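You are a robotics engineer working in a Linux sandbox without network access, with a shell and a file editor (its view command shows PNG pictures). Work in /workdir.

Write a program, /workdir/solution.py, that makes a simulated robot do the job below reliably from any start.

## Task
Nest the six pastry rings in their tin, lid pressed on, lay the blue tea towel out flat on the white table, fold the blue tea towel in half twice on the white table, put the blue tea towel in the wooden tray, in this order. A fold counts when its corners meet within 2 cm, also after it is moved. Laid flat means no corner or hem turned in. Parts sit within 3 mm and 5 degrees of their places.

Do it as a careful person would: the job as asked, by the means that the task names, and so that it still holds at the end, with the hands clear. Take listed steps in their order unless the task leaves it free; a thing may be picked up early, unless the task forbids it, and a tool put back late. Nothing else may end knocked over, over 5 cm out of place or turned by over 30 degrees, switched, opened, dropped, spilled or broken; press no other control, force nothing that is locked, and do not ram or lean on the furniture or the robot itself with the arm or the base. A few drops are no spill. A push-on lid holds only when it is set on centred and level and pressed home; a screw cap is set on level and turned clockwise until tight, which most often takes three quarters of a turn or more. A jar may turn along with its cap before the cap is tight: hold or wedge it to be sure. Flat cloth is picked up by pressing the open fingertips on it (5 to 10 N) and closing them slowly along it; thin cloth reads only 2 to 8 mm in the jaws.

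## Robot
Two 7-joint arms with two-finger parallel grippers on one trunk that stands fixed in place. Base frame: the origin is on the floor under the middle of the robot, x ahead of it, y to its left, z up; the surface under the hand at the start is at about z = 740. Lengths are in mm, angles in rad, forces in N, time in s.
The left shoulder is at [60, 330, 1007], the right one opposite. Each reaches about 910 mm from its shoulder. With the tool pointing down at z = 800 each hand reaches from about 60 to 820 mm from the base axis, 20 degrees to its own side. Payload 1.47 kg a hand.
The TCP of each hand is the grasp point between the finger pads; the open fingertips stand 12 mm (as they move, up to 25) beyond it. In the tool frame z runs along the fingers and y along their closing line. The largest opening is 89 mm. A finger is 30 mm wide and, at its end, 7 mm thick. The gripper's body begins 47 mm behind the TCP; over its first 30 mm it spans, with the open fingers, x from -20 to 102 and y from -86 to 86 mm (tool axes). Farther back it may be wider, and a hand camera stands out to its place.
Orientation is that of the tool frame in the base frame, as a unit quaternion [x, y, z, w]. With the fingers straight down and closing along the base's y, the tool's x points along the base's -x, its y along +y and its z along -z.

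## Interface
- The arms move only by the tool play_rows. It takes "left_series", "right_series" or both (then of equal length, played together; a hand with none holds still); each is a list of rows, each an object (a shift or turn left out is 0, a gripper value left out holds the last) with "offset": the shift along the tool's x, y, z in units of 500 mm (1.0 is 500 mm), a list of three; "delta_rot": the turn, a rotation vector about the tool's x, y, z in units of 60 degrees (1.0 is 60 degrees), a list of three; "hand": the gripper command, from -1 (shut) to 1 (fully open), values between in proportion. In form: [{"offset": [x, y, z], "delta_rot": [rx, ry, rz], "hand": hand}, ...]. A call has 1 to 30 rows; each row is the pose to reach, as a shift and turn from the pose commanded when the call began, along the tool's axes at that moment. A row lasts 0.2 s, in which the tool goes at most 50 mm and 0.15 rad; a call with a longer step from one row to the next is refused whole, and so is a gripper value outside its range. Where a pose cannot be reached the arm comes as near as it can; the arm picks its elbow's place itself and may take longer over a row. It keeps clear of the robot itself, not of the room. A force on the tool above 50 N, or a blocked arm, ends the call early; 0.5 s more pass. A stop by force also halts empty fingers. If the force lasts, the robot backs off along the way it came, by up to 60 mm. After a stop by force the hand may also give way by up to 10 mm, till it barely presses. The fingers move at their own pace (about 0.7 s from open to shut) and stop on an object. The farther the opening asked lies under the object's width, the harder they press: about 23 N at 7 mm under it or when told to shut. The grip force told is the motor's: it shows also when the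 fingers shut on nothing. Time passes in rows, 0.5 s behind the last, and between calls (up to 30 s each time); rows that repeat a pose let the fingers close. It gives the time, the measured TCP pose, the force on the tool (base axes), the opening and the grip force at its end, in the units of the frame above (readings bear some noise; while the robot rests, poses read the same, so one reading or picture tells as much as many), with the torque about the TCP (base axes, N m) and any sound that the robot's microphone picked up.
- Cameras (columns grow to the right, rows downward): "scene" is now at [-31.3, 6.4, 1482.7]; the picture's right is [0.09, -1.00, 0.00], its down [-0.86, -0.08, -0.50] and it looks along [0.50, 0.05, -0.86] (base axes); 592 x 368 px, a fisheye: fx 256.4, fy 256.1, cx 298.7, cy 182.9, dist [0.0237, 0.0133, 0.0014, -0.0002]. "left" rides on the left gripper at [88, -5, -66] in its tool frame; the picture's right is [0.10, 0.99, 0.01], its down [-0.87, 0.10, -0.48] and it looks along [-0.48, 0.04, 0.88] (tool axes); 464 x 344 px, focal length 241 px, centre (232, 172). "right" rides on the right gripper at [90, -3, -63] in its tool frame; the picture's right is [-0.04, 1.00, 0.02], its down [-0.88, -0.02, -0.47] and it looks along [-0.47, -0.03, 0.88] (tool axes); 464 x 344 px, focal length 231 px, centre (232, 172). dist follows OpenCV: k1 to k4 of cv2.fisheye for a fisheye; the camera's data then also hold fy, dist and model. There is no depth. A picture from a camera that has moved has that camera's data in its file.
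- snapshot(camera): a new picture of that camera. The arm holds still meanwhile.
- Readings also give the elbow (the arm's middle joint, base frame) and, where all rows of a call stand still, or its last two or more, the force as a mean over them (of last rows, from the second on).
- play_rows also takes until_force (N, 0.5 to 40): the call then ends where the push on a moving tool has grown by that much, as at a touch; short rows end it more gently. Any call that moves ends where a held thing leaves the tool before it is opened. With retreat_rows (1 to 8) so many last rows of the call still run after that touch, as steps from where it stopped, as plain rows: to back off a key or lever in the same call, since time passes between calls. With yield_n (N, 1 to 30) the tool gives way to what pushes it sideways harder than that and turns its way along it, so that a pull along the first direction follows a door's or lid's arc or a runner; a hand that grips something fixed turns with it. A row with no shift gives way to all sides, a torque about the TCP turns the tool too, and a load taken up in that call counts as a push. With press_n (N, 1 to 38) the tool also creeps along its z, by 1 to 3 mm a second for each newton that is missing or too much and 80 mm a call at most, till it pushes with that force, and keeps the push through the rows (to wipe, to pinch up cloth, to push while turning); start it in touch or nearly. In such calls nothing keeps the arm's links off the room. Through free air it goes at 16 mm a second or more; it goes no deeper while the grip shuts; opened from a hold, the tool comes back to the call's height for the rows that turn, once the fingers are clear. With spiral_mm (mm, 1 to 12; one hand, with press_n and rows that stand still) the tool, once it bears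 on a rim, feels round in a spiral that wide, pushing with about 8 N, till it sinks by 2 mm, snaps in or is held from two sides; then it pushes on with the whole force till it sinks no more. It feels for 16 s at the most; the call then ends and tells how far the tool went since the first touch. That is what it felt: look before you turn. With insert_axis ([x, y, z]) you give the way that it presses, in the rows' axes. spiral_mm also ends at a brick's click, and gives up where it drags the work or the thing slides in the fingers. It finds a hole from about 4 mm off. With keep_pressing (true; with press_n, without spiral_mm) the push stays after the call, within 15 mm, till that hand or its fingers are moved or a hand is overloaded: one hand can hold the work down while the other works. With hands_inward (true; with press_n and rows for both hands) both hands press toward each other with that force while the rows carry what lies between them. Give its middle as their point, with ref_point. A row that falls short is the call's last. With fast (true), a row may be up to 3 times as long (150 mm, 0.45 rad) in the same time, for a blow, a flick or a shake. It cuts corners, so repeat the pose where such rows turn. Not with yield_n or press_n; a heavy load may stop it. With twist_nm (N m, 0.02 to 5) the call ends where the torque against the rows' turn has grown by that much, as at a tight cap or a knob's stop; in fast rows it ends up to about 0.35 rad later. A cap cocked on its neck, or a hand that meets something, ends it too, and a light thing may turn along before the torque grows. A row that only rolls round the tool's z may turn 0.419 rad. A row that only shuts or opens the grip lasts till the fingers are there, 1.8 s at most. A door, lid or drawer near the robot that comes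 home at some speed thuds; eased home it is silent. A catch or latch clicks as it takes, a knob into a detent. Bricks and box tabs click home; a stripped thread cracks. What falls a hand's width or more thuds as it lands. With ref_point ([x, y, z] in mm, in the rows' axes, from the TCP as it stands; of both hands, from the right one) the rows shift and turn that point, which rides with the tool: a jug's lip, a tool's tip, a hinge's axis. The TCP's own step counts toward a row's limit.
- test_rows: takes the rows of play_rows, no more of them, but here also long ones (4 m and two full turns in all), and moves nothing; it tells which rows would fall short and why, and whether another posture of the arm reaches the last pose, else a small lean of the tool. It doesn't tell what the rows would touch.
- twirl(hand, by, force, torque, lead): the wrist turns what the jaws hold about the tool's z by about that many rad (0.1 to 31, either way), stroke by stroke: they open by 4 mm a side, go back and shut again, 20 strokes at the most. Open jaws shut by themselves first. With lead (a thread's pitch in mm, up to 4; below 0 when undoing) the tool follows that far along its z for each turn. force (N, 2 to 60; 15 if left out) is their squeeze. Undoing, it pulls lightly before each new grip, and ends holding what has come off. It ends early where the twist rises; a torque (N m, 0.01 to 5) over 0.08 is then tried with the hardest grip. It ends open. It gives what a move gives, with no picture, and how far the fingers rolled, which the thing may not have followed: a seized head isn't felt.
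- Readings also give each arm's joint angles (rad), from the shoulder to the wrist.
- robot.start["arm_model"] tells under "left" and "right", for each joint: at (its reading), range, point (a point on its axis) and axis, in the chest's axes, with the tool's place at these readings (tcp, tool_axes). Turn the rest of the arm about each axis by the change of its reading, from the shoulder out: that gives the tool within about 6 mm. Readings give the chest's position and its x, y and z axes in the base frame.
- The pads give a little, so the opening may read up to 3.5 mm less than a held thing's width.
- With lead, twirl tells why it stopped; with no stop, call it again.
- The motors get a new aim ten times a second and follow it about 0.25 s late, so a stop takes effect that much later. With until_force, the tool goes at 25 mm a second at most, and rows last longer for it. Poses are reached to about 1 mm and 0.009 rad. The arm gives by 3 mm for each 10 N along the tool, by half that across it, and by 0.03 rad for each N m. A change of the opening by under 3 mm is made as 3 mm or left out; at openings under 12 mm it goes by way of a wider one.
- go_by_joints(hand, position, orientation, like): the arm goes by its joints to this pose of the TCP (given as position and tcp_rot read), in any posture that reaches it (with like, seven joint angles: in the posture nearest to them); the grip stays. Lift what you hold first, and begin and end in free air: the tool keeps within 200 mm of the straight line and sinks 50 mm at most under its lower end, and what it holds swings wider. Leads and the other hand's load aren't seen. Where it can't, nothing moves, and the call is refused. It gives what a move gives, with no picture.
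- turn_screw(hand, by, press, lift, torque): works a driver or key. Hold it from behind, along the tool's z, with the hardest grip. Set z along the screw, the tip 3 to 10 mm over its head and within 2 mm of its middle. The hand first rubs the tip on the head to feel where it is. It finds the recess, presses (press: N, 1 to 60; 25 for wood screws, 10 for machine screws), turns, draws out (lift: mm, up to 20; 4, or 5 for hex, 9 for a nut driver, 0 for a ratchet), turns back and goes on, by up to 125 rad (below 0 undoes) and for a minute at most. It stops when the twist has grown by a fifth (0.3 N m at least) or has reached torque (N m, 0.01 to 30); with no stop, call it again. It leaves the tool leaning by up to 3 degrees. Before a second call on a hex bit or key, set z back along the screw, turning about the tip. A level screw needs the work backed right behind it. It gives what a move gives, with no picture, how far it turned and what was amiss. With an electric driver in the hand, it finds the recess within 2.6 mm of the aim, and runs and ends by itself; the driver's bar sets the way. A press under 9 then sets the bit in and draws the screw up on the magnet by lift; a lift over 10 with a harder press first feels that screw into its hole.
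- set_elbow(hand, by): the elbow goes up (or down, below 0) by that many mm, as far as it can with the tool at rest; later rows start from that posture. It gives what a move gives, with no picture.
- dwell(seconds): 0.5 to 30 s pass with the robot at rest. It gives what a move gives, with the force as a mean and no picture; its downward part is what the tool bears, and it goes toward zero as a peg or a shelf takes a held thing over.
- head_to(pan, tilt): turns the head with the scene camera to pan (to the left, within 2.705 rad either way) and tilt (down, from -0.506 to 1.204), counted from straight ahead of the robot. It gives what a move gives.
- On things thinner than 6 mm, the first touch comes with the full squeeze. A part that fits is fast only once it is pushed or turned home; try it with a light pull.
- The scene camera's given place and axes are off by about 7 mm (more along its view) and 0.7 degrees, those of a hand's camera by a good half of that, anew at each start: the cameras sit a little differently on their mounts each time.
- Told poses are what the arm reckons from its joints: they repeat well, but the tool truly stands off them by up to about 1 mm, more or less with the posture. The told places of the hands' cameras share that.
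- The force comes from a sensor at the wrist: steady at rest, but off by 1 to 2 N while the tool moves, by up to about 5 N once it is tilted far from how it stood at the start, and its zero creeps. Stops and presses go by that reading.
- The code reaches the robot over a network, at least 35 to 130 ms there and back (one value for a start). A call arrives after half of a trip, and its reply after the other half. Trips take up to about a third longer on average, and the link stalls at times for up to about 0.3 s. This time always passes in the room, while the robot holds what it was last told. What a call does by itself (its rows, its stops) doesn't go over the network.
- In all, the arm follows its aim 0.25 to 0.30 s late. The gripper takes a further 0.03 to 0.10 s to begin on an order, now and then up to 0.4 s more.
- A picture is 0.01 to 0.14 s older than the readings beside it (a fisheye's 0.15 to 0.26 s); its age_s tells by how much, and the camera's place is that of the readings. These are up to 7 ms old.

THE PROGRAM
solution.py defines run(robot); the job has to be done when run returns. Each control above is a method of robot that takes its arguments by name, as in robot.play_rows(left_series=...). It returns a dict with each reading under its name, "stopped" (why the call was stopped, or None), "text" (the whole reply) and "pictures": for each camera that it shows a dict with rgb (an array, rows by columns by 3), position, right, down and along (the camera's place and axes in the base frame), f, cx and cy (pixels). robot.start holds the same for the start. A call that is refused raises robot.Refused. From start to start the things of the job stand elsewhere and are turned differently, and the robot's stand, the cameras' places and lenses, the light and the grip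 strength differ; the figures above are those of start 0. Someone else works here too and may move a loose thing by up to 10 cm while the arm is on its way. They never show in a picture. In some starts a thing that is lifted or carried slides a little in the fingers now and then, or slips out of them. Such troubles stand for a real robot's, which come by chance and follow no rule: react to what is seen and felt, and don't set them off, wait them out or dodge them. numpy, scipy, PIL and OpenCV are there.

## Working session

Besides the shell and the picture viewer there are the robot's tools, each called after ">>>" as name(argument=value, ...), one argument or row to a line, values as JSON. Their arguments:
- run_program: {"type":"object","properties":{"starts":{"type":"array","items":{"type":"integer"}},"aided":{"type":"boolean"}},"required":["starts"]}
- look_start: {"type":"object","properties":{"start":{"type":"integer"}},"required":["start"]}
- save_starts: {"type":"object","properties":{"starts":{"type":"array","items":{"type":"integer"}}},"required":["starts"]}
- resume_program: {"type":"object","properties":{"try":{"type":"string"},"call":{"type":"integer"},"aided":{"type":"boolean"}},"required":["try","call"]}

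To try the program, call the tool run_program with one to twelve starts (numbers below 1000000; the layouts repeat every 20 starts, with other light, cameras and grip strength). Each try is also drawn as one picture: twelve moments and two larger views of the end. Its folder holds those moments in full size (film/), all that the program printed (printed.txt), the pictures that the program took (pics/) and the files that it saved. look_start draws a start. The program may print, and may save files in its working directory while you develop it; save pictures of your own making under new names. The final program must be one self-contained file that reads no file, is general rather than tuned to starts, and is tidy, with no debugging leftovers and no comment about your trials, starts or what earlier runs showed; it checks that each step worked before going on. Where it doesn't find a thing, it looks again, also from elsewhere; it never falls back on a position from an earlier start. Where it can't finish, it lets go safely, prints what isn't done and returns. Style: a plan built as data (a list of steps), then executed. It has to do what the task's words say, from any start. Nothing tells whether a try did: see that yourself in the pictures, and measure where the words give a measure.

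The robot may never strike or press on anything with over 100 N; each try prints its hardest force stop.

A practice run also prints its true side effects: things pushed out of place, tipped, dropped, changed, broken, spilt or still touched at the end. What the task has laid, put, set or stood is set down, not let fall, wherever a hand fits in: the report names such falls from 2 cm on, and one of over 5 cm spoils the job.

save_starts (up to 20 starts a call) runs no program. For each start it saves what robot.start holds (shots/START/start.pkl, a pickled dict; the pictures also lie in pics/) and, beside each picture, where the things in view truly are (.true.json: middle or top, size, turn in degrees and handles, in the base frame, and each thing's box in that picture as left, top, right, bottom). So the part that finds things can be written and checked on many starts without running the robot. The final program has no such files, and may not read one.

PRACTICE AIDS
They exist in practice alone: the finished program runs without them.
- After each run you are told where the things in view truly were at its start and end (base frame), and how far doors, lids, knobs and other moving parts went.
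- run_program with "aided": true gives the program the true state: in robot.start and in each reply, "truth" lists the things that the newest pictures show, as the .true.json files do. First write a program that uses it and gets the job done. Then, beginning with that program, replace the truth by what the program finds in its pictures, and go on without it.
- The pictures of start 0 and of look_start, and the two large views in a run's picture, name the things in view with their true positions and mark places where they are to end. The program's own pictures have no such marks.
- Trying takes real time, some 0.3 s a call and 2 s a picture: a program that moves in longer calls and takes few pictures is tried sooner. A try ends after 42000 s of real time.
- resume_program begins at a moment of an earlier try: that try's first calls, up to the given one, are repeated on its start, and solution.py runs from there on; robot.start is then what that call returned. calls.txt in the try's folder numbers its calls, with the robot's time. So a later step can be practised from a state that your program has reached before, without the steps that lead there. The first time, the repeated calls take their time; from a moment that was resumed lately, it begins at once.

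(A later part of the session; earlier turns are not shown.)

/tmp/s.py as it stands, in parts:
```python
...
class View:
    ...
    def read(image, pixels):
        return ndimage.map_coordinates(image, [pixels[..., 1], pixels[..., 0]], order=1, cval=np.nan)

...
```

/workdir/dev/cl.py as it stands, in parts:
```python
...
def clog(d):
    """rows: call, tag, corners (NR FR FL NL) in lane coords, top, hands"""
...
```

```bash
cd /workdir && cat src/00_head.py src/10_geometry.py src/35_arms.py src/40_rig.py src/50_bench.py
```

```text
"""Nest six pastry rings in their tin, close it, then spread, fold and put away a tea towel.

Lengths are in mm, angles in rad and forces in N; places are in the robot's base frame.
"""
from contextlib import suppress
from dataclasses import dataclass
from functools import cached_property, partial
from typing import Callable, Optional

import cv2
import numpy as np
from scipy import ndimage, optimize, signal
from scipy.spatial.distance import cdist
from scipy.spatial.transform import Rotation

HANDS = ("left", "right")
SIDE = {"left": 1, "right": -1}
OTHER = {"left": "right", "right": "left"}
SHOULDER = {hand: np.array([60.0, 330.0 * SIDE[hand]]) for hand in HANDS}
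EASY_REACH = 630.0  # from the shoulder, seen from above, with the tool pointing down
FULL_REACH = 690.0
LEAST_REACH = 215.0  # from either shoulder to a wrist
SHOULDER_Z = 1007.0
ARM_LENGTH = 636.0  # from the shoulder to the wrist's bend, a little short of straight
WRIST_CRANK = 76.0
WRIST_LENGTH = 247.0
WRIST_RANGE = 2.85
OPEN = 89.0
FINGER_WIDTH = 30.0
FINGER_THICKNESS = 7.0
ROUGH_TABLE_Z = 740.0

RING_NAMES = ("largest", "large", "medium", "small", "very small", "smallest")
RING_RADII = (29.5, 25.7, 21.9, 18.1, 14.3, 10.5)
RING_HEIGHT = 30.0
WALL = 1.8
TIN_RADIUS = 34.1
TIN_HEIGHT = 37.0
TIN_FLOOR = 4.0
LID_RADIUS = 37.0
LID_HEIGHT = 9.0
LID_SEAT = 30.0  # the height of the lid's lower edge on the closed tin
KNOB_RADIUS = 11.0
KNOB_TOP = 28.0
TRAY_SIZE = (300.0, 230.0)
TRAY_HEIGHT = 30.0
TRAY_FLOOR = 6.0
TRAY_WALL = 8.0
TOWEL_LENGTH = 470.0
TOWEL_WIDTH = 330.0
TOWEL_ROWS = 12  # of blue squares, each with a pale stripe on one side
STRIPE = 0.3  # the stripe's share of a row


class Stuck(Exception):
    """A step cannot be finished."""


# ---------------------------------------------------------------- geometry


def unit(vector):
    return np.asarray(vector, float) / (np.linalg.norm(vector) + 1e-12)


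def distance(a, b):
    return float(np.linalg.norm(np.subtract(a, b)))


def heading(angle):
    return np.stack([np.cos(angle), np.sin(angle)], axis=-1)


def bearing(vector):
    return float(np.arctan2(vector[1], vector[0]))


def wrap(angle, period=2 * np.pi):
    return (angle + period / 2) % period - period / 2


def at(xy, z):
    """Points of the plane, raised to the height z."""
    xy = np.asarray(xy, float)[..., :2]
    return np.concatenate([xy, np.broadcast_to(z, xy.shape[:-1])[..., None]], axis=-1)


def turn(vector):
    return Rotation.from_rotvec(vector).as_matrix()


def turn_vector(matrix):
    return Rotation.from_matrix(matrix).as_rotvec()


def pose(xy, z, yaw, lean=(0.0, 0.0)):
    """A tool pose: fingers down, the camera behind them looking toward yaw, then swung by lean."""
    return np.array([xy[0], xy[1], z, yaw, lean[0], lean[1]], float)


def tool_axes(tool):
    return turn([tool[5], -tool[4], 0]) @ turn([0, 0, tool[3]]) @ np.diag([-1.0, 1.0, -1.0])


def shifted(tool, xy=(0.0, 0.0), z=0.0):
    return tool + pose(xy, z, 0.0)


def fingertip(opening):
    """How far the fingertips stand beyond the TCP: they swing on links of 55 mm."""
    return float(np.sqrt(55.0 ** 2 - (opening / 2 - 9.0) ** 2) - 30.0)


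class Grid:
    """A patch of a level plane as an array: rows run along x, columns along y."""

    def __init__(self, low, high, cell):
        self.low = np.asarray(low, float)[:2]
        self.cell = cell
        self.shape = tuple(np.round((np.asarray(high)[:2] - self.low) / cell).astype(int) + 1)
        self.xy = self.place(np.moveaxis(np.indices(self.shape), 0, -1))

    @classmethod
    def around(cls, centre, half, cell):
        centre = np.asarray(centre, float)[:2]
        return cls(centre - half, centre + half, cell)

    def place(self, index):
        return self.low + np.asarray(index) * self.cell

    def index(self, xy):
        return (np.asarray(xy)[..., :2] - self.low) / self.cell

    def sample(self, values, xy):
        index = np.moveaxis(np.atleast_2d(self.index(xy)), -1, 0)
        return ndimage.map_coordinates(values.astype(np.float32), index, order=1)


# ---------------------------------------------------------------- what the arms can do

# A hand as balls in tool axes (x, y, z, radius): fingers, body, camera and wrist.
HAND_BALLS = np.array([(0, 0, 10, 24), (0, 0, -20, 34), (0, 42, -70, 36), (0, -42, -70, 36),
                       (0, 0, -115, 52), (0, 0, -170, 50), (0, 0, -240, 62),
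                       (95, 0, -76, 32), (62, 0, -115, 22)], float)


def clearance(tool, other):
    """The gap between two hands."""
    first, second = (hand[:3] + HAND_BALLS[:, :3] @ tool_axes(hand).T for hand in (tool, other))
    apart = np.linalg.norm(first[:, None] - second, axis=-1)
    return float((apart - HAND_BALLS[:, 3] - HAND_BALLS[:, 3:]).min())


def wrist_from(hand, tool):
    """Where the tool's wrist is, from this hand's shoulder."""
    return tool[:3] - WRIST_LENGTH * tool_axes(tool)[:, 2] - at(SHOULDER[hand], SHOULDER_Z)


def arm_slack(hand, tool):
    """How much farther the arm could stretch."""
    wrist = wrist_from(hand, tool)
    crank = unit(np.cross(tool_axes(tool)[:, 2], [-wrist[1], wrist[0], 0]))
    return ARM_LENGTH - float(np.linalg.norm(wrist - WRIST_CRANK * crank))


def shoulder_room(tool):
    return min(np.linalg.norm(wrist_from(hand, tool)) for hand in HANDS) - LEAST_REACH


def tips_at(xy, z, yaw, lean=(0.0, 0.0), opening=0.0):
    """The pose that puts the middle between the fingertips at a place."""
    tool = pose(xy, z, yaw, lean)
    tool[:3] -= fingertip(opening) * tool_axes(tool)[:, 2]
    return tool


def reaching(hand, xy, z, yaw, lean=(0.0, 0.0)):
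    """Like tips_at, with the fingers leaning outward, or back from the shoulders, as far as it takes to get there."""
    cramped = shoulder_room(tips_at(xy, z, yaw, lean)) < 0
    way = heading(np.pi) if cramped else unit(np.subtract(xy[:2], SHOULDER[hand]))
    tools = [tips_at(xy, z, yaw, lean + extra * way) for extra in np.arange(0, 1.3, 0.025)]
    return max(tools, key=lambda tool: min(shoulder_room(tool) if cramped else arm_slack(hand, tool), 0.0))


def within_wrist(hand, xy, yaw):
    """The nearest yaw that the wrist can take at this place."""
    middle = bearing(np.subtract(xy[:2], SHOULDER[hand])) + SIDE[hand] * np.pi
    return float(np.clip(yaw, middle - WRIST_RANGE, middle + WRIST_RANGE))


def yaw_choices(hand, xy, yaw, period=np.pi):
    """The yaws that are the same to the jaws and that the wrist can take."""
    yaws = yaw + period * np.arange(-round(12 / period), round(12 / period) + 1)
    return [choice for choice in yaws if within_wrist(hand, xy, choice) == choice]


# ---------------------------------------------------------------- the robot


class Rig:
    """The robot, moved by tool poses in the base frame."""

    def __init__(self, robot):
        self.robot = robot
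        self.now = robot.start
        self.mount = {}
        self.white = {}
        self.aim = {}
        for hand in HANDS:
            outward = bearing(self.position(hand)[:2] - SHOULDER[hand])
            wrist = self.now[f"{hand}_joint angles"][-1] + np.pi
            self.aim[hand] = self.measured(hand, outward + SIDE[hand] * wrist)

    def position(self, hand):
        return np.array(self.now[f"{hand}_position"], float)

    def axes(self, hand):
        return Rotation.from_quat(self.now[f"{hand}_tcp_rot"]).as_matrix()

    def opening(self, hand):
        return float(self.now[f"{hand}_gripper_width"])

    def force(self, hand):
        return np.array(self.now[f"{hand}_contact_force"], float)

    def measured(self, hand, near_yaw=None):
        near_yaw = self.aim[hand][3] if near_yaw is None else near_yaw
        axes = self.axes(hand)
        lean = unit(axes[:2, 2]) * np.arccos(np.clip(-axes[2, 2], -1, 1))
        yaw = bearing(turn([-lean[1], lean[0], 0]) @ -axes[:, 0])
        position = self.position(hand)
        return pose(position, position[2], near_yaw + wrap(yaw - near_yaw), lean)

    def call(self, control, **arguments):
        try:
            reply = getattr(self.robot, control)(**arguments)
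        except self.robot.Refused as refusal:
            raise Stuck(f"the robot refused: {refusal}") from refusal
        if "left_position" in reply:
            self.now = reply
        return reply

    def look(self, camera):
        picture = self.call("snapshot", camera=camera)["pictures"][camera]
        view = View(picture, self.mount.get(camera))
        view.white = self.white.get(camera)
        if camera in self.mount:
            view.hide_gripper(self.position(camera), self.axes(camera), self.opening(camera), 1.5)
        return view

    def rows(self, hand, path, opening):
        """Rows for these poses; the opening is one for all of them, or a run that ends with the last."""
        origin, axes = self.aim[hand][:3], tool_axes(self.aim[hand])
        rows = [{"offset": ((tool[:3] - origin) @ axes / 500).tolist(),
                 "delta_rot": (turn_vector(axes.T @ tool_axes(tool)) * 3 / np.pi).tolist()}
                for tool in path]
        if opening is not None:
            for row, width in zip(rows, np.pad(np.atleast_1d(opening), (len(rows), 0), "edge")[-len(rows):]):
                row["hand"] = float(np.clip(2 * width / OPEN - 1, -1, 1))
        return rows

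    def paths(self, goals, step, hold=0):
        """Rows' poses through each hand's waypoints, at most `step` apart and in time with each other."""
        corners = np.array([np.vstack([self.aim[hand], goals[hand]]) for hand in goals])
        legs = []
        for start, end in zip(np.moveaxis(corners, 1, 0), np.moveaxis(corners, 1, 0)[1:]):
            way = np.linalg.norm((end - start).reshape(-1, 2, 3), axis=-1) / [step, 0.12]
            legs.extend(np.linspace(start, end, max(int(np.ceil(way.max() - 1e-6)), 1) + 1)[1:])
        return dict(zip(goals, np.moveaxis(np.array(legs + legs[-1:] * hold), 1, 0)))

    def move(self, goals, step=45.0, hold=0, opening=None, **options):
        """Take the hands through their waypoints; True unless they were stopped or fell well short."""
        paths, relaxed = self.paths(goals, step, hold), False
        for _ in range(12):
            series = {f"{hand}_series": self.rows(hand, path, opening)[:30] for hand, path in paths.items()}
            reply = self.call("play_rows", **series, **options)
            early = reply["stopped"] or "out of reach" in reply["text"]
            misses = np.max([self.off(hand, path[:30]) for hand, path in paths.items()], axis=0)
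            last = misses.argmin() if early else len(misses) - 1
            for hand, path in paths.items():
                self.aim[hand] = path[last].copy()
                self.follow(hand, 0.0 if early else 2.5)
            short = early and misses[last] > 12
            if reply["stopped"] or (short and relaxed):
                break
            if short:
                self.relax(HANDS, 0.0)
                relaxed = True
            rest = {hand: path[last if short else last + 1:] for hand, path in paths.items()}
            if not any(map(len, rest.values())):
                return True
            paths = self.paths(rest, step)
        return False

    def off(self, hand, tools):
        """How far the hand is from each of these poses; a turn counts as the way of a point 100 mm out."""
        gaps = tools - self.measured(hand)
        return np.linalg.norm(np.hstack([gaps[:, :3], 100 * wrap(gaps[:, 3:])]), axis=1)

    def follow(self, hand, slack):
        """Rows count from the commanded pose: where the tool is not there, count from the tool."""
        measured = self.measured(hand)
        for part, limit in ((slice(0, 3), slack), (slice(3, 6), 0.02)):
            if distance(measured[part], self.aim[hand][part]) > limit:
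                self.aim[hand][part] = measured[part]

    def relax(self, hands, drift=60.0):
        """Unwind arms that are free to swing, and raise elbows that have drifted aside."""
        for hand in hands:
            joints, tool = self.now[f"{hand}_joint angles"], self.measured(hand)
            free = self.opening(hand) > OPEN / 2 and tool[2] > ROUGH_TABLE_Z + 100
            if free and (abs(joints[2]) > 0.45 or abs(joints[4]) > 1.0):
                outward = SIDE[hand] * bearing(wrist_from(hand, tool))
                easy = [-outward, -0.4, 0.0, joints[3], 0.0, 1.3, float(SIDE[hand] * tool[3] - outward - np.pi)]
                with suppress(Stuck):
                    self.call("go_by_joints", hand=hand, position=self.now[f"{hand}_position"],
                              orientation=self.now[f"{hand}_tcp_rot"], like=easy)
                    self.follow(hand, 0.0)
        self.raise_elbows(hands, drift)

    def raise_elbows(self, hands, drift=60.0):
        """Elbows that have sunk to a side get in the way of the trunk and of the other arm."""
        for hand in hands:
            aside = heading(bearing(wrist_from(hand, self.aim[hand])) + np.pi / 2)
            if abs((self.now[f"{hand}_elbow"][:2] - SHOULDER[hand]) @ aside) > drift:
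                with suppress(Stuck):
                    self.call("set_elbow", hand=hand, by=200)

    def go(self, hand, *waypoints, **options):
        return self.move({hand: waypoints}, **options)

    def shift(self, hands, xy=(0.0, 0.0), z=0.0, **options):
        return self.move({hand: shifted(self.aim[hand], xy, z) for hand in hands}, **options)

    def grip(self, hands, opening):
        self.shift(hands, opening=opening)


# ---------------------------------------------------------------- getting to know the table

SWEEPS = ((90, 240), (170, 350), (20, 290))  # depths behind the front edge at which the hands look
CLEAR = 115.0  # a TCP this far over the table passes over everything on it


class Bench:
    """The table and where things stand on it."""

    def __init__(self, robot):
        self.rig = Rig(robot)
        self.z = ROUGH_TABLE_Z
        self.grid = Grid((150, -750), (1050, 750), 5.0)
        self.cloth = np.zeros(self.grid.shape, bool)
        self.table = self.tray = self.tin = None
        self.parts = []

    def travel(self, goals, **options):
        """Go to these poses over the things on the table."""
        ways = {}
        for hand, goal in goals.items():
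            ways[hand] = np.array([self.rig.aim[hand], goal, goal])
            ways[hand][:2, 2] = np.maximum(ways[hand][:2, 2], self.z + CLEAR)
        if not self.rig.move(ways, **options):
            raise Stuck("an arm did not get to its place")

    def park(self, *hands):
        goals = {hand: pose((250, 480 * SIDE[hand]), 1080, SIDE[hand] * np.pi / 2) for hand in hands}
        if any(distance(self.rig.aim[hand][:3], goals[hand][:3]) > 20 for hand in hands):
            self.travel(goals, opening=OPEN)
            self.rig.relax(hands)

    def sweep(self, depths):
        """Pictures from both hands as they pass along the table."""
        views = {hand: [] for hand in HANDS}
        for depth, way in zip(depths, (1, -1)):
            for middle in (155, 5, -145)[::way]:
                self.rig.move({hand: reaching(hand, self.table.place((depth, middle + 175 * SIDE[hand])),
                                              self.z + 175, SIDE[hand] * np.pi / 2) for hand in HANDS}, hold=1)
                for hand in HANDS:
                    views[hand].append(self.rig.look(hand))
        return views

    def calibrate(self):
        """Find how the hand cameras sit, from their own fingers against the table."""
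        fits = {hand: [] for hand in HANDS}
        for depth, middle in ((90, 155), (90, 5), (180, 80), (240, -60)):
            self.travel({hand: pose(self.table.place((depth, middle + 175 * SIDE[hand])), self.z + 200,
                                    SIDE[hand] * np.pi / 2) for hand in HANDS}, opening=OPEN)
            for hand in HANDS:
                view = self.rig.look(hand)
                fits[hand].append(fit_mount(view, self.rig.position(hand), self.rig.axes(hand), self.rig.opening(hand)))
                self.rig.mount[hand] = max(fits[hand], key=lambda fit: fit[1])[0]
            if all(max(share for _, share in fits[hand]) > 0.9 for hand in HANDS):
                break

    def note(self, views):
        """Take stock of the parts and of the cloths in a sweep's pictures."""
        parts, votes = [], np.zeros(self.grid.shape)
        for view in views["left"] + views["right"]:
            below = view.position[:2] + 110 * unit(view.axes[2, :2])
            parts += spot_parts(view, Grid.around(below, 230, 1.0), self.z)
            red, blue = view.tints()
            dyed, seen = view.sample(at(self.grid.xy, self.z + 20), np.maximum(blue, 0) - red)
            votes += np.where(dyed > 0.22, 1.0, -1.0) * seen
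        self.parts = [part for part in distinct(parts) if self.table.local(part.centre)[0] > -20]
        self.cloth = ndimage.binary_opening(ndimage.binary_closing(votes > 0, iterations=3), iterations=2)
        self.cloth &= self.table.local(self.grid.xy)[..., 0] > 30

    def off_tray(self, xy):
        return (np.abs(self.tray.local(xy)) - np.divide(TRAY_SIZE, 2)).max(axis=-1)

    def room(self, xy, without=None):
        """How far places lie from the cloths, the tray and the parts."""
        xy = np.asarray(xy)
        gaps = [self.grid.sample(ndimage.distance_transform_edt(~self.cloth) * self.grid.cell, xy), self.off_tray(xy)]
        gaps += [np.linalg.norm(xy - part.centre, axis=-1) - part.radius for part in self.parts if part is not without]
        return np.min(gaps, axis=0)

    def bare_spot(self, near):
        """A free place on the table that both hands reach."""
        xy = self.grid.xy.reshape(-1, 2)
        stretch = np.max([np.linalg.norm(xy - SHOULDER[hand], axis=1) for hand in HANDS], axis=0)
        room = np.minimum(self.room(xy), self.table.local(xy)[:, 0] - 10)
        effort = 0.05 * np.linalg.norm(xy - near, axis=1) + np.maximum(stretch - EASY_REACH + 20, 0)
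        return xy[np.argmax(np.minimum(room, 70) - effort)]

    def touch_table(self):
        rig, spot = self.rig, self.bare_spot(self.table.place((150, 0)))
        self.park("right")
        self.travel({"left": tips_at(spot, self.z + 30, np.pi / 2)}, opening=0)
        for rise, step in ((0, 2.5), (4, 1.0)):
            rig.shift(["left"], z=rise)
            if rig.go("left", tips_at(spot, self.z - 25, np.pi / 2), step=step, until_force=3):
                raise Stuck("the table was not felt")
        felt = rig.position("left")[2] - fingertip(0)
        if abs(felt - self.z) > 18:
            raise Stuck("something lay where the table was to be felt")
        self.z = felt

    def find_tray(self):
        """Find the tray, roughly from the head and then closely from the right hand; gives the close picture."""
        guesses = [Frame(self.table.place((depth, side)), self.table.yaw + yaw) for depth in range(140, 540, 20)
                   for side in range(-800, 200, 20) for yaw in np.arange(-0.3, 1.9, 0.15)]
        self.park(*HANDS)
        return self.look_at_tray(find_tray(self.rig.look("scene"), self.z, guesses)[0])

    def look_at_tray(self, expected):
        stand = expected.place((0, 70))
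        yaw = within_wrist("right", stand, expected.yaw - np.pi / 2)
        self.travel({"right": reaching("right", stand, self.z + 230, yaw)}, hold=1, opening=OPEN)
        view = self.rig.look("right")
        guesses = [Frame(origin, expected.yaw) for origin in Grid.around(expected.origin, 25, 25).xy.reshape(-1, 2)]
        tray, score = find_tray(view, self.z, guesses)
        if score < 0.4:
            raise Stuck("the tray was not found")
        self.tray = tray
        return view

    def explore(self):
        self.rig.call("head_to", pan=0.0, tilt=0.9)
        self.park(*HANDS)
        self.table = find_front_edge([self.rig.look("scene")], self.z)
        self.find_tray()
        self.calibrate()
        views = self.sweep(SWEEPS[0])
        self.rig.white = {hand: np.median([table_white(view) for view in views[hand]], axis=0) for hand in HANDS}
        self.note(views)
        self.touch_table()
        self.table = find_front_edge(views["left"] + views["right"], self.z)
        self.note(views)
```

```bash
cd /workdir && cat dev/y_base.py dev/lim.py dev/y6.py dev/z30.py dev/mk.sh dev/mkx.sh dev/ed.py; ls dev | tr '\n' ' '; nproc
```

```text
import inspect as _insp, traceback
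def _fmt(x):
    if isinstance(x,Part): return 'Part(%s r%.0f %.2f)'%(r1(x.centre),x.radius,x.score)
    if isinstance(x,Tip): return 'Tip(%s to%.0f a%.2f)'%(r1(x.place),np.degrees(bearing(x.inward)),x.angle)
    if isinstance(x,Sheet): return 'Sheet(%s blunt%s sides%s flaw%.1f)'%(x.corners.astype(int).tolist(),x.blunt.round().astype(int).tolist(),np.linalg.norm(x.corners-np.roll(x.corners,-1,0),axis=1).astype(int).tolist(),x.flaw)
    if isinstance(x,Frame): return 'Frame(%s %.1f)'%(r1(x.origin),np.degrees(x.yaw))
    if isinstance(x,np.ndarray): return str(r1(x)) if x.size<13 else 'array%s'%(x.shape,)
    if isinstance(x,(float,np.floating)): return '%.2f'%x
    if isinstance(x,(tuple,list)): return '('+', '.join(map(_fmt,x[:12]))+')'
    if isinstance(x,dict): return '{'+', '.join(k+':'+_fmt(v) for k,v in x.items())+'}'
    if isinstance(x,(View,Grid)) or hasattr(x,'rig'): return '.'
    return str(x)[:300]
def traced(f,name,after=None):
    def w(*a,**k):
        old=STATE['tag']; STATE['tag']=name
        try: r=f(*a,**k)
        finally: STATE['tag']=old
        log('<',name,_fmt(a),'->',_fmt(r),after(*a) if after else ''); return r
    return w
def trace(cls,*names,after=None):
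    for n in names:
        if cls is None: globals()[n]=traced(globals()[n],n,after)
        else: setattr(cls,n,traced(getattr(cls,n),n,after))
def tintruth(*a):
    if 'ring tin' not in TRUTH: return ''
    c=np.array(TRUTH['ring tin']['centre'])
    return 'TRUE tin %s '%c[:2]+' '.join('%s%s/%s'%(k[:7],(np.array(t['centre'])-c).astype(int),t.get('tilt')) for k,t in TRUTH.items() if ('pastry' in k or 'lid' in k) and distance(t['centre'][:2],c[:2])<45)
trace(Bench,'touch_table','find_tray','note','calibrate',after=lambda b,*a:_fmt((b.z,b.table,b.tray,b.parts)))
trace(None,'find_toppled'); trace(TinWork,'inspect','pick','stand_up','land','set_down','centre_ring','lower_into_tin')
trace(TinWork,'measure_nested','fetch',after=lambda t,*a:_fmt((t.tin,t.hollow))+tintruth())
trace(None,'trace_nested')
def _tw(*a):
    t=TRUTH.get('blue tea towel'); return 'TOWEL %s open %s'%(np.array(t['own_corners']).astype(int).tolist(),t['lies_open']) if t else ''
trace(TowelWork,*[n for n in vars(TowelWork) if n.startswith(('take_','open_','lay_','fold','put_','check','hang','square','sheet','slide','lying','untw','draw_'))],after=_tw)
trace(None,'fit_sheet',after=_tw)
trace(Hands,'stretch','gather','scoop','clasp','press','slide','bend_down',after=lambda h,*a:_fmt([h.rig.opening(k) for k in HANDS]))
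def save_state(b):
    log('STATE',STATE['calls'],repr(dict(z=float(b.z),table=(b.table.origin.tolist(),float(b.table.yaw)),tray=(b.tray.origin.tolist(),float(b.tray.yaw)),tin=b.tin.centre.tolist(),mount={h:m.tolist() for h,m in b.rig.mount.items()},white={h:m.tolist() for h,m in b.rig.white.items()})))
def load_state(b,s):
    b.z=s['z']; b.table=Frame(np.array(s['table'][0]),s['table'][1]); b.tray=Frame(np.array(s['tray'][0]),s['tray'][1]); b.tin=Part(np.array(s['tin']),TIN_RADIUS,1); b.rig.mount={h:np.array(m) for h,m in s['mount'].items()}; b.rig.white={h:np.array(m) for h,m in s['white'].items()}
LIMIT_MIN=55
# full plan with logging and a wall-clock limit
T0=time.time(); LIMIT=LIMIT_MIN*60
_succ=succeeds; _mk=make_plan; B=[]
class TimeUp(Exception): pass
def make_plan(b): B.append(b); return _mk(b)
def succeeds(step,action):
    b=B[0]
    if action is step.work:
        if time.time()-T0>LIMIT and 'flat' in step.name: raise TimeUp
        if 'flat' in step.name and len(B)==1: B.append(0); save_state(b)
        log('STEP',step.name,'call',STATE['calls'],'min %.0f'%((time.time()-T0)/60))
    try:
        if action: action()
    except Stuck as e:
        log('STUCK',e); print(step.name+':',str(e)[-70:]); return False
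    return True
def _after(name,cams):
    f=getattr(TowelWork,name)
    def w(self,*a):
        r=f(self,*a)
        for c in cams: snap(self.rig,c,'after_'+name)
        towel(name); return r
    setattr(TowelWork,name,w)
_after('lay_flat',HANDS)
_run=run
def run(robot):
    try: _run(robot)
    except TimeUp: print('time up')
SLANT=0.6
def gaps(c): return 'gaps '+' '.join('%d'%(distance(c[i],c[j])) for i in range(4) for j in range(i))+' top %d open %s'%(TRUTH['blue tea towel']['top_z']-Z,TRUTH['blue tea towel']['lies_open'])
def exp(b,w):
    global Z; Z=b.z
    rig,hands,lane=b.rig,w.hands,w.lane
    def tr(): t=TRUTH['wooden tray']; print('tray',lane.local(t['centre']).round(),t['yaw'],'found',lane.local(b.tray.origin).round(),round(np.degrees(b.tray.yaw)))
    print(gaps(rep('before')))
    carry=Hands.carry
    def c2(self,goals,step=30.0,**o):
        carry(self,goals,step,**o)
        if len(self.holding)==2 and step in (20,10) or (o.get('opening') is not None and np.ndim(o['opening'])==0 and o['opening']==70): print(gaps(rep('c',('scene',))))
    Hands.carry=c2
    w.put_away(); tr()
    try: w.check_put_away()
    except Stuck as e: print(e)
    print(gaps(rep('put',('right',))))
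    w.return_tray(); print(gaps(rep('back',('right',)))); tr(); print('home',lane.local(w.tray_home.origin).round(),round(np.degrees(w.tray_home.yaw)))
#!/bin/bash
# usage: mk.sh experiment.py  -> solution.py = src + helpers + experiment
cd /workdir; cat src/*.py dev/x_base.py "$@" > solution.py; python3 -m py_compile solution.py
#!/bin/bash
# mkx.sh "rundirs" experiment.py... : solution that loads the matching state and calls exp(b,w)
cd /workdir
S=$(for d in $1; do grep -h '^STATE' $d/log.txt | tail -1 | cut -d' ' -f3-; done | paste -sd,)
cat > dev/yr.py <<F
def run(robot):
    begin(robot); b=Bench(robot); w=TowelWork(b); snap(b.rig,'scene','first'); t=TRUTH['linen tray']['top']
    load_state(b,min([$S],key=lambda s:distance(s['tray'][0],t[:2]))); save_state(b)
    global rep
    def rep(tag,cams=('scene',)):
        vs=[snap(b.rig,cam,tag.replace(' ','')) for cam in cams]; c=np.array(TRUTH['blue tea towel']['own_corners'],float); c=np.c_[w.lane.local(c),c[:,2]-b.z]
        print(tag,'#%d s%d'%(STATE['calls'],STATE['n']),' '.join('%d,%d,%d'%tuple(p) for p in c.round()),'/'.join('%.1f'%b.rig.opening(h) for h in HANDS if b.rig.opening(h)<20)); return c
    try: exp(b,w)
    except Stuck as e: log('STUCK',e); print('STUCK',e); rep('stuck')
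F
shift
bash dev/mk.sh dev/y_base.py "$@" dev/yr.py
def sub(path, old, new, cnt=1):
    s=open(path).read(); assert old in s,(path,old[:60]); open(path,'w').write(s.replace(old,new,cnt))
def between(path,a,b,new):
    s=open(path).read(); i=s.index(a); j=s.index(b,i) if b else len(s); open(path,'w').write(s[:i]+new+s[j:])
H='src/70_hands.py'; T='src/72_towel.py'; C='src/34_cloth.py'; B='src/50_bench.py'; P='src/90_plan.py'; R='src/40_rig.py'; TIN='src/60_tin.py'
base0.py base1.py cl.py common.py crop.py ed.py geo.py hv.py lanes.py lay.py lay2.py lg.py lg.sh lim.py mk.sh mkres.sh mkx.sh mont.py mos.py overview.py par.py pinches.py pm.py rl.py t1.py t10.py t11.py t11b.py t12.py t2.py t20.py t21.py t22.py t23.py t24.py t25.py t26.py t27.py t28.py t29.py t3.py t30.py t31.py t32.py t33.py t34.py t35.py t36.py t37.py t38.py t39.py t4.py t40.py t41.py t42.py t43.py t44.py t45.py t46.py t47.py t48.py t49.py t5.py t50.py t51.py t6.py t7.py t8.py t9.py t_cal.py t_cal2.py t_coarse.py t_mount.py top.py tv.py v25.sh x1.py x10.py x11.py x11h.py x12.py x13.py x13h.py x14.py x15.py x15h.py x16.py x17.py x18.py x19.py x2.py x3.py x4.py x5.py x5h.py x6.py x7.py x8.py x9.py x_base.py y1.py y2.py y3.py y4.py y5.py y6.py y7.py y_base.py yr.py z1.py z10.py z11.py z12.py z13.py z14.py z15.py z16.py z17.py z18.py z19.py z2.py z20.py z21.py z22.py z23.py z24.py z25.py z26.py z27.py z28.py z29.py z3.py z30.py z31.py z4.py z5.py z6.py z7.py z8.py z9.py 2
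```

```bash
cd /workdir && cat dev/cl.py; cat dev/x_base.py | head -80; grep -h "< slide_to_edge" runs/102_*/log.txt | cut -c1-260 | head -5; ls runs | tail -14
```

```text
import re,ast,os
exec(open('/workdir/dev/common.py').read())
def rundir(k): return 'runs/%s_start%s'%tuple(k.split('_')) if not k.startswith('runs') else k
def state(d):
    S=[l for l in open(d+'/log.txt') if l.startswith('STATE')]
    s=ast.literal_eval(S[0].split(' ',2)[2]); tab=Frame(np.array(s['table'][0]),s['table'][1])
    left=tab.local(np.array(s['tin']))[1]-LID_RADIUS; right=tab.local(Frame(np.array(s['tray'][0]),s['tray'][1]).place(rectangle(TRAY_SIZE)))[:,1].max()
    return s,tab,Frame(tab.place((0,max((left+right)/2,left-220))),tab.yaw)
def clog(d):
    """rows: call, tag, corners (NR FR FL NL) in lane coords, top, hands"""
    s,tab,lane=state(d); R=[]; order=[0,1,2,3]
    for l in open(d+'/corners.txt'):
        n,tag,c,top,h=ast.literal_eval(l); c=np.array(c); c=np.c_[lane.local(c),c[:,2]-s['z']]; h=np.array(h); h=np.c_[lane.local(h),h[:,2]-s['z'],h[:,3]]
        if np.sort(cdist(c,c).ravel())[4]>290 and c[:,2].max()<40:
            k=np.argsort(c[:,0]); near=k[:2][np.argsort(c[k[:2],1])]; far=k[2:][np.argsort(c[k[2:],1])]; order=[near[0],far[0],far[1],near[1]]
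        R.append((n,tag,c[order],top-s['z'],h))
    return R
f=lambda v:'(%d,%d|%d)'%tuple(np.round(v[:3]))
if __name__=='__main__' and len(sys.argv)>1 and sys.argv[0].endswith('cl.py'):
    for a in sys.argv[1:]:
        k,n0,n1=a.split(':'); print(k); last=None
        for n,tag,c,top,h in clog(rundir(k)):
            if int(n0)<=n<=int(n1) and (last is None or np.abs(c-last).max()>1.6):
                print(n,tag[:7],*map(f,c),'g%d'%cdist(c,c).max() if cdist(c,c).max()<99 else ''); last=c
# ---- experiment helpers (never in the final program)
import time, pickle
LOG=open('log.txt','w')
def log(*a): print(*a,file=LOG,flush=True)
def r1(a): return np.round(np.asarray(a,float),1).tolist()
TRUTH={}
_call=Rig.call
STATE=dict(n=0,calls=0,tag='')
def call(self,control,**kw):
    t=time.time(); r=_call(self,control,**kw); STATE['calls']+=1
    for th in (r.get('truth') or []): TRUTH[th['name']]=th
    if control=='snapshot':
        STATE['n']+=1
        pickle.dump(dict(pic=r['pictures'][kw['camera']],truth=r.get('truth'),mount=self.mount.get(kw['camera']),white=self.white.get(kw['camera']),now={k:v for k,v in self.now.items() if k not in('pictures','truth')}),open('snap_%03d_%s_%s.pkl'%(STATE['n'],kw['camera'],STATE['tag']),'wb'))
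        log('  #%d snap %d %s'%(STATE['calls'],STATE['n'],kw['camera']))
    elif 'left_position' in r:
        hs=[h for h in HANDS if h+'_series' in kw or kw.get('hand')==h]
        log('  #%d'%STATE['calls'],control[:4],len(kw.get(hs[0]+'_series',[])) if hs else '',{k:v for k,v in kw.items() if 'series' not in k and k not in('like','orientation')} or '','t=%.0f real %.1f'%(r['time'],time.time()-t),(r['stopped'] or '')[-110:-40],'REACH '+r['text'][max(0,r['text'].find('out of reach')-40):][:230] if 'out of reach' in r['text'] else '','HEARD '+r['text'].split('heard')[1][:20] if 'heard' in r['text'] else '',*[(h[0],r1(r[h+'_position']),r[h+'_contact_force'],r[h+'_gripper_width']) for h in hs])
    if 'left_position' in r and any(th['name']=='blue tea towel' for th in r.get('truth') or []):
        print(repr((STATE['calls'],STATE['tag'],TRUTH['blue tea towel']['own_corners'],TRUTH['blue tea towel']['top_z'],[r1(r[h+'_position'])+[r[h+'_gripper_width']] for h in HANDS])),file=CLOG,flush=True)
    return r
CLOG=open('corners.txt','w')
Rig.call=call
def snap(g,cam,tag=''):
    STATE['tag']=tag; v=g.look(cam); STATE['tag']=''; return v
def towel(tag=''):
    t=TRUTH['blue tea towel']; c=np.array(t['own_corners'])
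    log('TOWEL',tag,c.astype(int).tolist(),'open',t['lies_open'],'top',t['top_z'],'sides',[int(distance(c[i],c[(i+1)%4])) for i in range(4)],{k:v for k,v in t.items() if k not in('name','centre','corners','own_corners','lies_open','top_z','box')})
    return c
def begin(robot):
    for th in (robot.start.get('truth') or []): TRUTH[th['name']]=th
    return Rig(robot)
_paths=Rig.paths
def paths(self,goals,step,hold=0):
    P=_paths(self,goals,step,hold); n=len(next(iter(P.values())))
    Q={h:P.get(h,[self.aim[h]]*n) for h in HANDS}
    c=min(clearance(a,b) for a,b in zip(Q['left'],Q['right'])); sl=min(arm_slack(h,t) for h in P for t in P[h])
    if c<25 or sl<-6: log('  ! clearance %.0f slack %.0f'%(c,sl))
    return P
Rig.paths=paths
< slide_to_edge (., 1) -> [[256.6, -177.3], [488.3, -153.6], [460.4, 180.3], [228.4, 159.5]] TOWEL [[230, 154, 728], [266, -163, 740], [258, -172, 740], [227, 159, 731]] open 0.5
< slide_to_edge (., 1) -> [[283.0, -259.2], [516.0, -256.3], [501.2, 75.7], [268.3, 71.1]] TOWEL [[272, 67, 748], [286, -263, 739], [288, -263, 738], [270, 66, 747]] open 0.51
< slide_to_edge (., 2, 86.13) -> [[275.0, -114.4], [438.0, -115.5], [434.1, 124.4], [271.4, 113.4]] TOWEL [[275, -112, 752], [283, -122, 749], [274, -108, 739], [280, -114, 753]] open 0.26
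< slide_to_edge (., 1) -> [[348.8, -199.4], [580.8, -177.7], [544.2, 154.7], [312.4, 130.3]] TOWEL [[313, 130, 732], [347, -196, 737], [357, -199, 724], [317, 127, 729]] open 0.49
< slide_to_edge (., 2, 23.73) -> [[336.4, -117.8], [498.7, -103.0], [478.3, 133.6], [316.5, 113.8]] TOWEL [[335, -114, 750], [343, -115, 730], [332, -111, 735], [337, -114, 743]] open 0.26
100_start117
101_start105
102_start118
102_start119
102_start120
102_start121
102_start122
102_start123
102_start124
102_start125
102_start126
102_start127
102_start128
102_start129
```

```bash
cd /workdir && cat > dev/t52.py <<'E'
exec(open('/workdir/dev/cl.py').read())
import glob
for d in sorted(glob.glob('runs/%s_*'%sys.argv[1])):
    R=clog(d); out=[]
    for i,(n,tag,c,top,h) in enumerate(R):
        if tag=='clasp' and R[i-1][1]!='clasp' and not (i>3 and 'clasp' in [r[1] for r in R[i-4:i]]):
            c=R[i-1][2]; print(d[-3:],n,*map(f,c))
E
python3 dev/t52.py 102
```

```text
118 315 (-23,-175|-6) (-14,-165|-3) (-21,155|-14) (-24,159|-12)
119 300 (-12,-173|-28) (-10,-174|-30) (-23,155|-8) (-23,158|-6)
119 363 (-17,-35|0) (-26,-21|-10) (-20,-27|4) (-25,-25|3)
120 336 (-17,-171|-27) (-5,-172|-30) (-19,155|-16) (-24,158|-13)
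120 392 (-19,-90|-9) (-30,-85|-4) (-25,-88|4) (-27,-88|11)
120 694 (-18,-174|-17) (-11,-166|-19) (-16,160|-10) (-15,149|-7)
120 752 (-22,-95|-2) (-26,-85|4) (-21,-91|7) (-20,-83|6)
121 361 (5,-177|4) (-30,-183|-14) (-25,146|-9) (-28,152|-8)
121 422 (-21,-98|-2) (-32,-97|-2) (-25,-99|7) (-25,-99|8)
121 553 (-24,-95|-7) (-35,-95|-7) (-29,-97|3) (-31,-95|3)
121 679 (-26,-95|-12) (-34,-95|-11) (-30,-97|1) (-30,-97|2)
121 817 (-25,-94|-18) (-34,-94|-17) (-30,-97|0) (-29,-97|1)
122 297 (-19,-172|-23) (-18,-174|-25) (-22,155|-10) (-23,158|-7)
122 356 (-21,-86|-3) (-28,-82|-2) (-29,-83|4) (-27,-81|8)
123 349 (-16,-178|-17) (-11,-177|-19) (-23,152|-9) (-26,157|-3)
124 333 (-5,-171|-47) (-2,-175|-49) (-17,149|-28) (-21,156|-26)
124 510 (-19,-182|-1) (-13,-177|-12) (-21,152|-27) (-27,148|-22)
124 567 (-16,-130|-12) (-26,-123|-1) (-20,-132|4) (-17,-133|8)
125 322 (-9,-172|-46) (-9,-170|-46) (-20,154|-21) (-21,154|-21)
125 385 (-21,2|-7) (-30,14|-7) (-1,2|5) (-14,-3|6)
126 491 (-26,-175|-13) (-20,-171|-19) (0,156|-29) (-22,151|-24)
126 553 (-13,13|-11) (-26,26|-9) (-15,9|-14) (-24,10|11)
127 527 (-10,-168|-46) (1,-168|-47) (-8,153|-28) (-15,158|-26)
128 324 (-9,-179|-31) (-3,-178|-30) (-20,153|-19) (-20,158|-18)
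128 389 (-19,-33|-2) (-28,-22|-1) (-19,-22|3) (-23,-25|3)
129 467 (-25,-176|-14) (-17,-180|-25) (-15,144|-21) (-16,152|-19)
129 534 (-13,-42|-8) (-29,-35|-7) (-22,-39|-3) (-26,-36|-4)
```

```bash
cd /workdir && cat dev/t37.py | head -30; python3 dev/t37.py 102 2>&1 | cut -c1-200 | tail -30
```

```text
import re,ast,os
exec(open('/workdir/dev/common.py').read())
A=[]
for d in sys.argv[1:]:
    L=open(d+'/log.txt').read().split('\n'); S=[l for l in L if l.startswith('STATE')]
    if not S: continue
    s=ast.literal_eval(S[0].split(' ',2)[2]); tab=Frame(np.array(s['table'][0]),s['table'][1]); order=None
    f=lambda v:'(%d,%d|%d)'%tuple(np.round(v))
    for i,l in enumerate(L):
        m=re.search(r'TOWEL (\[\[.*\]\])',l)
        if m: c=np.array(ast.literal_eval(m.group(1)),float); c=np.c_[tab.local(c),c[:,2]-s['z']]
        if ' snap ' in l: sn=int(l.split()[2])
        if l.startswith('  #'): cn=l.split()[0]
        if l.startswith('< sheet (., 0)'):
            k=np.argsort(c[:,0]); near=k[:2][np.argsort(c[k[:2],1])]; far=k[2:][np.argsort(c[k[2:],1])]; order=[far[0],near[0],near[1],far[1]]  # bottom..top after two folds
            flat='skew %d z%s'%(distance(c[near[0],:2],c[far[1],:2])-distance(c[near[1],:2],c[far[0],:2]),c[order,2].astype(int).tolist())
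        if l.startswith('< clasp'): cl=l.split(', ')[-1][:3]
        if l.startswith('< scoop'): sc=l.split('(')[-1][:3]
        if l.startswith('< fold (.)') or l.startswith('< slide_to_edge (., 1') or l.startswith('< slide_to_edge (.)'):
            q=c[order]; o='R%s L%s'%(f(q[1]-q[0]),f(q[2]-q[3]))
            if 'fold' in l: first=o
            else: slid=o+cn
        if l.startswith('< fold_again'):
            q=c[order]-np.r_[c[order[0],:2],0]; print(d[5:8]+'_'+d[14:]+':%d'%(sn+2),cn,flat,'| f1',first,'| slid',slid,'| grips',cl,sc,'| f2',*[f(p) for p in q],'gap',int(cdist(q,q).max())); A.append(d[5:8]+'_'+d[14:]+':%d'%(sn+2))
open('/tmp/f2.txt','w').write(' '.join(A))
Traceback (most recent call last):
  File "/workdir/dev/t37.py", line 5, in <module>
    L=open(d+'/log.txt').read().split('\n'); S=[l for l in L if l.startswith('STATE')]
      ~~~~^^^^^^^^^^^^^^
FileNotFoundError: [Errno 2] No such file or directory: '102/log.txt'
```

```bash
cd /workdir && python3 dev/t37.py runs/102_* 2>&1 | cut -c1-220 | tail -30
```

```text
102_118:86 #342 skew 3 z[0, 3, 0, 0] | f1 R(-9,-7|4) L(-3,2|4) | slid R(-9,-8|0) L(-3,5|3)#300 | grips 2.3 3.2 | f2 (0,0|1) (22,-45|1) (-5,-35|1) (11,-29|1) gap 50
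102_119:83 #325 skew 8 z[0, 0, 0, 0] | f1 R(-1,-1|2) L(2,1|0) | slid R(-2,0|1) L(2,1|1)#287 | grips 3.2 2.3 | f2 (0,0|1) (12,-15|7) (4,-5|9) (10,-7|8) gap 20
102_120:92 #359 skew -1 z[4, 7, 6, 0] | f1 R(1,3|10) L(-1,3|7) | slid R(-10,4|13) L(-4,3|3)#323 | grips 2.8 2.4 | f2 (0,0|5) (8,-7|0) (6,-3|16) (6,-4|9) gap 16
102_120:171 #720 skew 16 z[12, 0, 2, 0] | f1 R(0,-6|1) L(1,-10|0) | slid R(-7,-7|3) L(-1,-9|4)#682 | grips 2.4 3.2 | f2 (0,0|11) (2,-8|7) (4,5|11) (5,-4|13) gap 13
102_121:90 #389 skew -12 z[1, 10, 2, 1] | f1 R(5,12|14) L(-3,6|4) | slid R(36,6|18) L(-3,7|2)#324 | grips 2.2 2.2 | f2 (0,0|6) (10,-2|3) (8,-2|13) (8,-2|11) gap 11
102_122:82 #322 skew 2 z[3, 0, 4, 0] | f1 R(1,2|2) L(3,-1|7) | slid R(-1,2|2) L(1,1|3)#284 | grips 2.8 2.5 | f2 (0,0|4) (6,-5|0) (3,2|14) (0,-1|11) gap 15
102_124:129 #534 skew 5 z[13, 7, 1, 0] | f1 R(1,-2|11) L(1,-4|7) | slid R(-6,-4|12) L(-1,-5|3)#497 | grips 3.1 2.0 | f2 (0,0|2) (2,-8|1) (4,-7|8) (3,-9|6) gap 10
102_125:83 #346 skew 6 z[1, 3, 6, 1] | f1 R(0,-3|3) L(-3,-2|1) | slid R(-4,-1|4) L(-2,-2|-1)#309 | grips 4.4 2.1 | f2 (0,0|1) (8,-12|1) (16,-18|7) (30,-15|5) gap 33
102_126:114 #514 skew 7 z[1, 3, 12, 10] | f1 R(1,-2|6) L(2,-7|13) | slid R(-4,-3|9) L(-10,-7|26)#478 | grips 3.1 2.1 | f2 (0,0|5) (8,-15|1) (5,-17|15) (3,-20|1) gap 20
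102_127:145 #551 skew -14 z[6, 10, 0, 9] | f1 R(6,6|11) L(-1,0|3) | slid R(-5,6|16) L(-8,3|5)#515 | grips 2.7 2.1 | f2 (0,0|10) (14,-21|0) (15,-20|2) (26,-19|5) gap 32
102_128:85 #350 skew 2 z[9, 1, 1, 1] | f1 R(-2,-1|1) L(0,4|2) | slid R(-8,0|3) L(-1,5|1)#310 | grips 2.9 2.1 | f2 (0,0|4) (10,-10|1) (6,-4|6) (10,0|5) gap 14
102_129:117 #496 skew -10 z[13, 5, 1, 21] | f1 R(-1,8|10) L(3,9|0) | slid R(-3,5|13) L(-2,8|2)#453 | grips 2.8 2.3 | f2 (0,0|4) (15,-8|1) (2,-1|5) (6,-3|5) gap 16
```

```bash
cd /workdir && python3 dev/t37.py runs/100_* runs/095_* 2>&1 | cut -c1-220 | sed 's/z\[[^]]*\]//; s/| grips[^|]*//' | tail -32; grep -n "for hand, ahead in zip\|hands.gather({hand: (crease" -A1 src_bak100/72_towel.py src_bak095/72_towel.py
```

```text
100_100:87 #329 skew -4  | f1 R(-5,10|-2) L(2,8|2) | slid R(-5,11|-1) L(0,8|3)#301 | f2 (0,0|1) (14,-10|2) (1,-5|10) (4,-8|10) gap 17
100_101:87 #316 skew -2  | f1 R(-3,1|5) L(-1,-4|10) | slid R(-26,31|-13) L(-4,-2|7)#290 | f2 (0,0|1) (10,-8|1) (-7,20|11) (-6,3|7) gap 34
100_103:126 #382 skew -7  | f1 R(-3,6|0) L(0,8|3) | slid R(-1,6|-1) L(-2,8|2)#356 | f2 (0,0|1) (14,-12|3) (-1,-7|9) (2,-8|8) gap 18
100_105:82 #311 skew -4  | f1 R(-3,8|0) L(1,3|9) | slid R(-2,8|-1) L(-3,4|4)#283 | f2 (0,0|1) (13,-5|4) (6,1|14) (5,2|7) gap 14
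100_107:113 #413 skew -16  | f1 R(-1,9|3) L(0,5|7) | slid R(-4,8|6) L(-8,9|12)#387 | f2 (0,0|2) (15,-7|1) (-2,1|16) (1,0|4) gap 23
100_108:84 #305 skew -6  | f1 R(-3,7|0) L(-2,7|3) | slid R(-1,7|-1) L(-3,8|1)#279 | f2 (0,0|1) (11,-11|5) (4,-13|14) (8,-13|11) gap 18
100_109:158 #648 skew -13  | f1 R(3,0|17) L(-22,-12|3) | slid R(-9,-1|14) L(24,-3|5)#622 | f2 (0,0|6) (-132,98|1) (30,224|19) (-138,100|4) gap 226
100_110:84 #315 skew 6  | f1 R(-1,-4|3) L(-1,-8|0) | slid R(-2,-4|2) L(0,-7|0)#289 | f2 (0,0|3) (1,-3|1) (-1,19|9) (-7,18|8) gap 23
100_112:125 #401 skew 8  | f1 R(-2,-4|5) L(1,-5|8) | slid R(-4,-8|3) L(-5,-6|9)#375 | f2 (0,0|1) (9,-13|1) (10,-5|17) (10,-11|11) gap 19
100_113:89 #330 skew -11  | f1 R(-2,14|7) L(5,4|17) | slid R(-4,16|7) L(-7,8|14)#304 | f2 (0,0|2) (16,-8|1) (-5,8|19) (-1,1|4) gap 31
100_115:138 #493 skew -11  | f1 R(1,5|1) L(1,4|1) | slid R(0,5|3) L(-8,7|7)#467 | f2 (0,0|2) (6,-2|1) (1,-5|9) (14,7|5) gap 18
100_117:82 #288 skew -6  | f1 R(-4,6|0) L(-2,8|4) | slid R(-1,7|-3) L(-2,10|1)#262 | f2 (0,0|0) (13,-10|5) (-3,0|13) (3,-2|12) gap 20
src_bak100/72_towel.py:299:        hands.gather({hand: (crease.place((ahead, SIDE[hand] * span / 2)), crease.yaw + SIDE[hand] * np.pi / 2)
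src_bak100/72_towel.py:300:                      for hand, ahead in zip(HANDS, (0.5, -2.5))}, 46)
src_bak100/72_towel.py-301-        held, end = partial(self.abreast, span=span - 3), drop + 75
--
src_bak095/72_towel.py:296:        hands.gather({hand: (crease.place((0, SIDE[hand] * span / 2)), crease.yaw + SIDE[hand] * np.pi / 2, (0.0, 0.0))
src_bak095/72_towel.py-297-                      for hand in HANDS}, 46)
```

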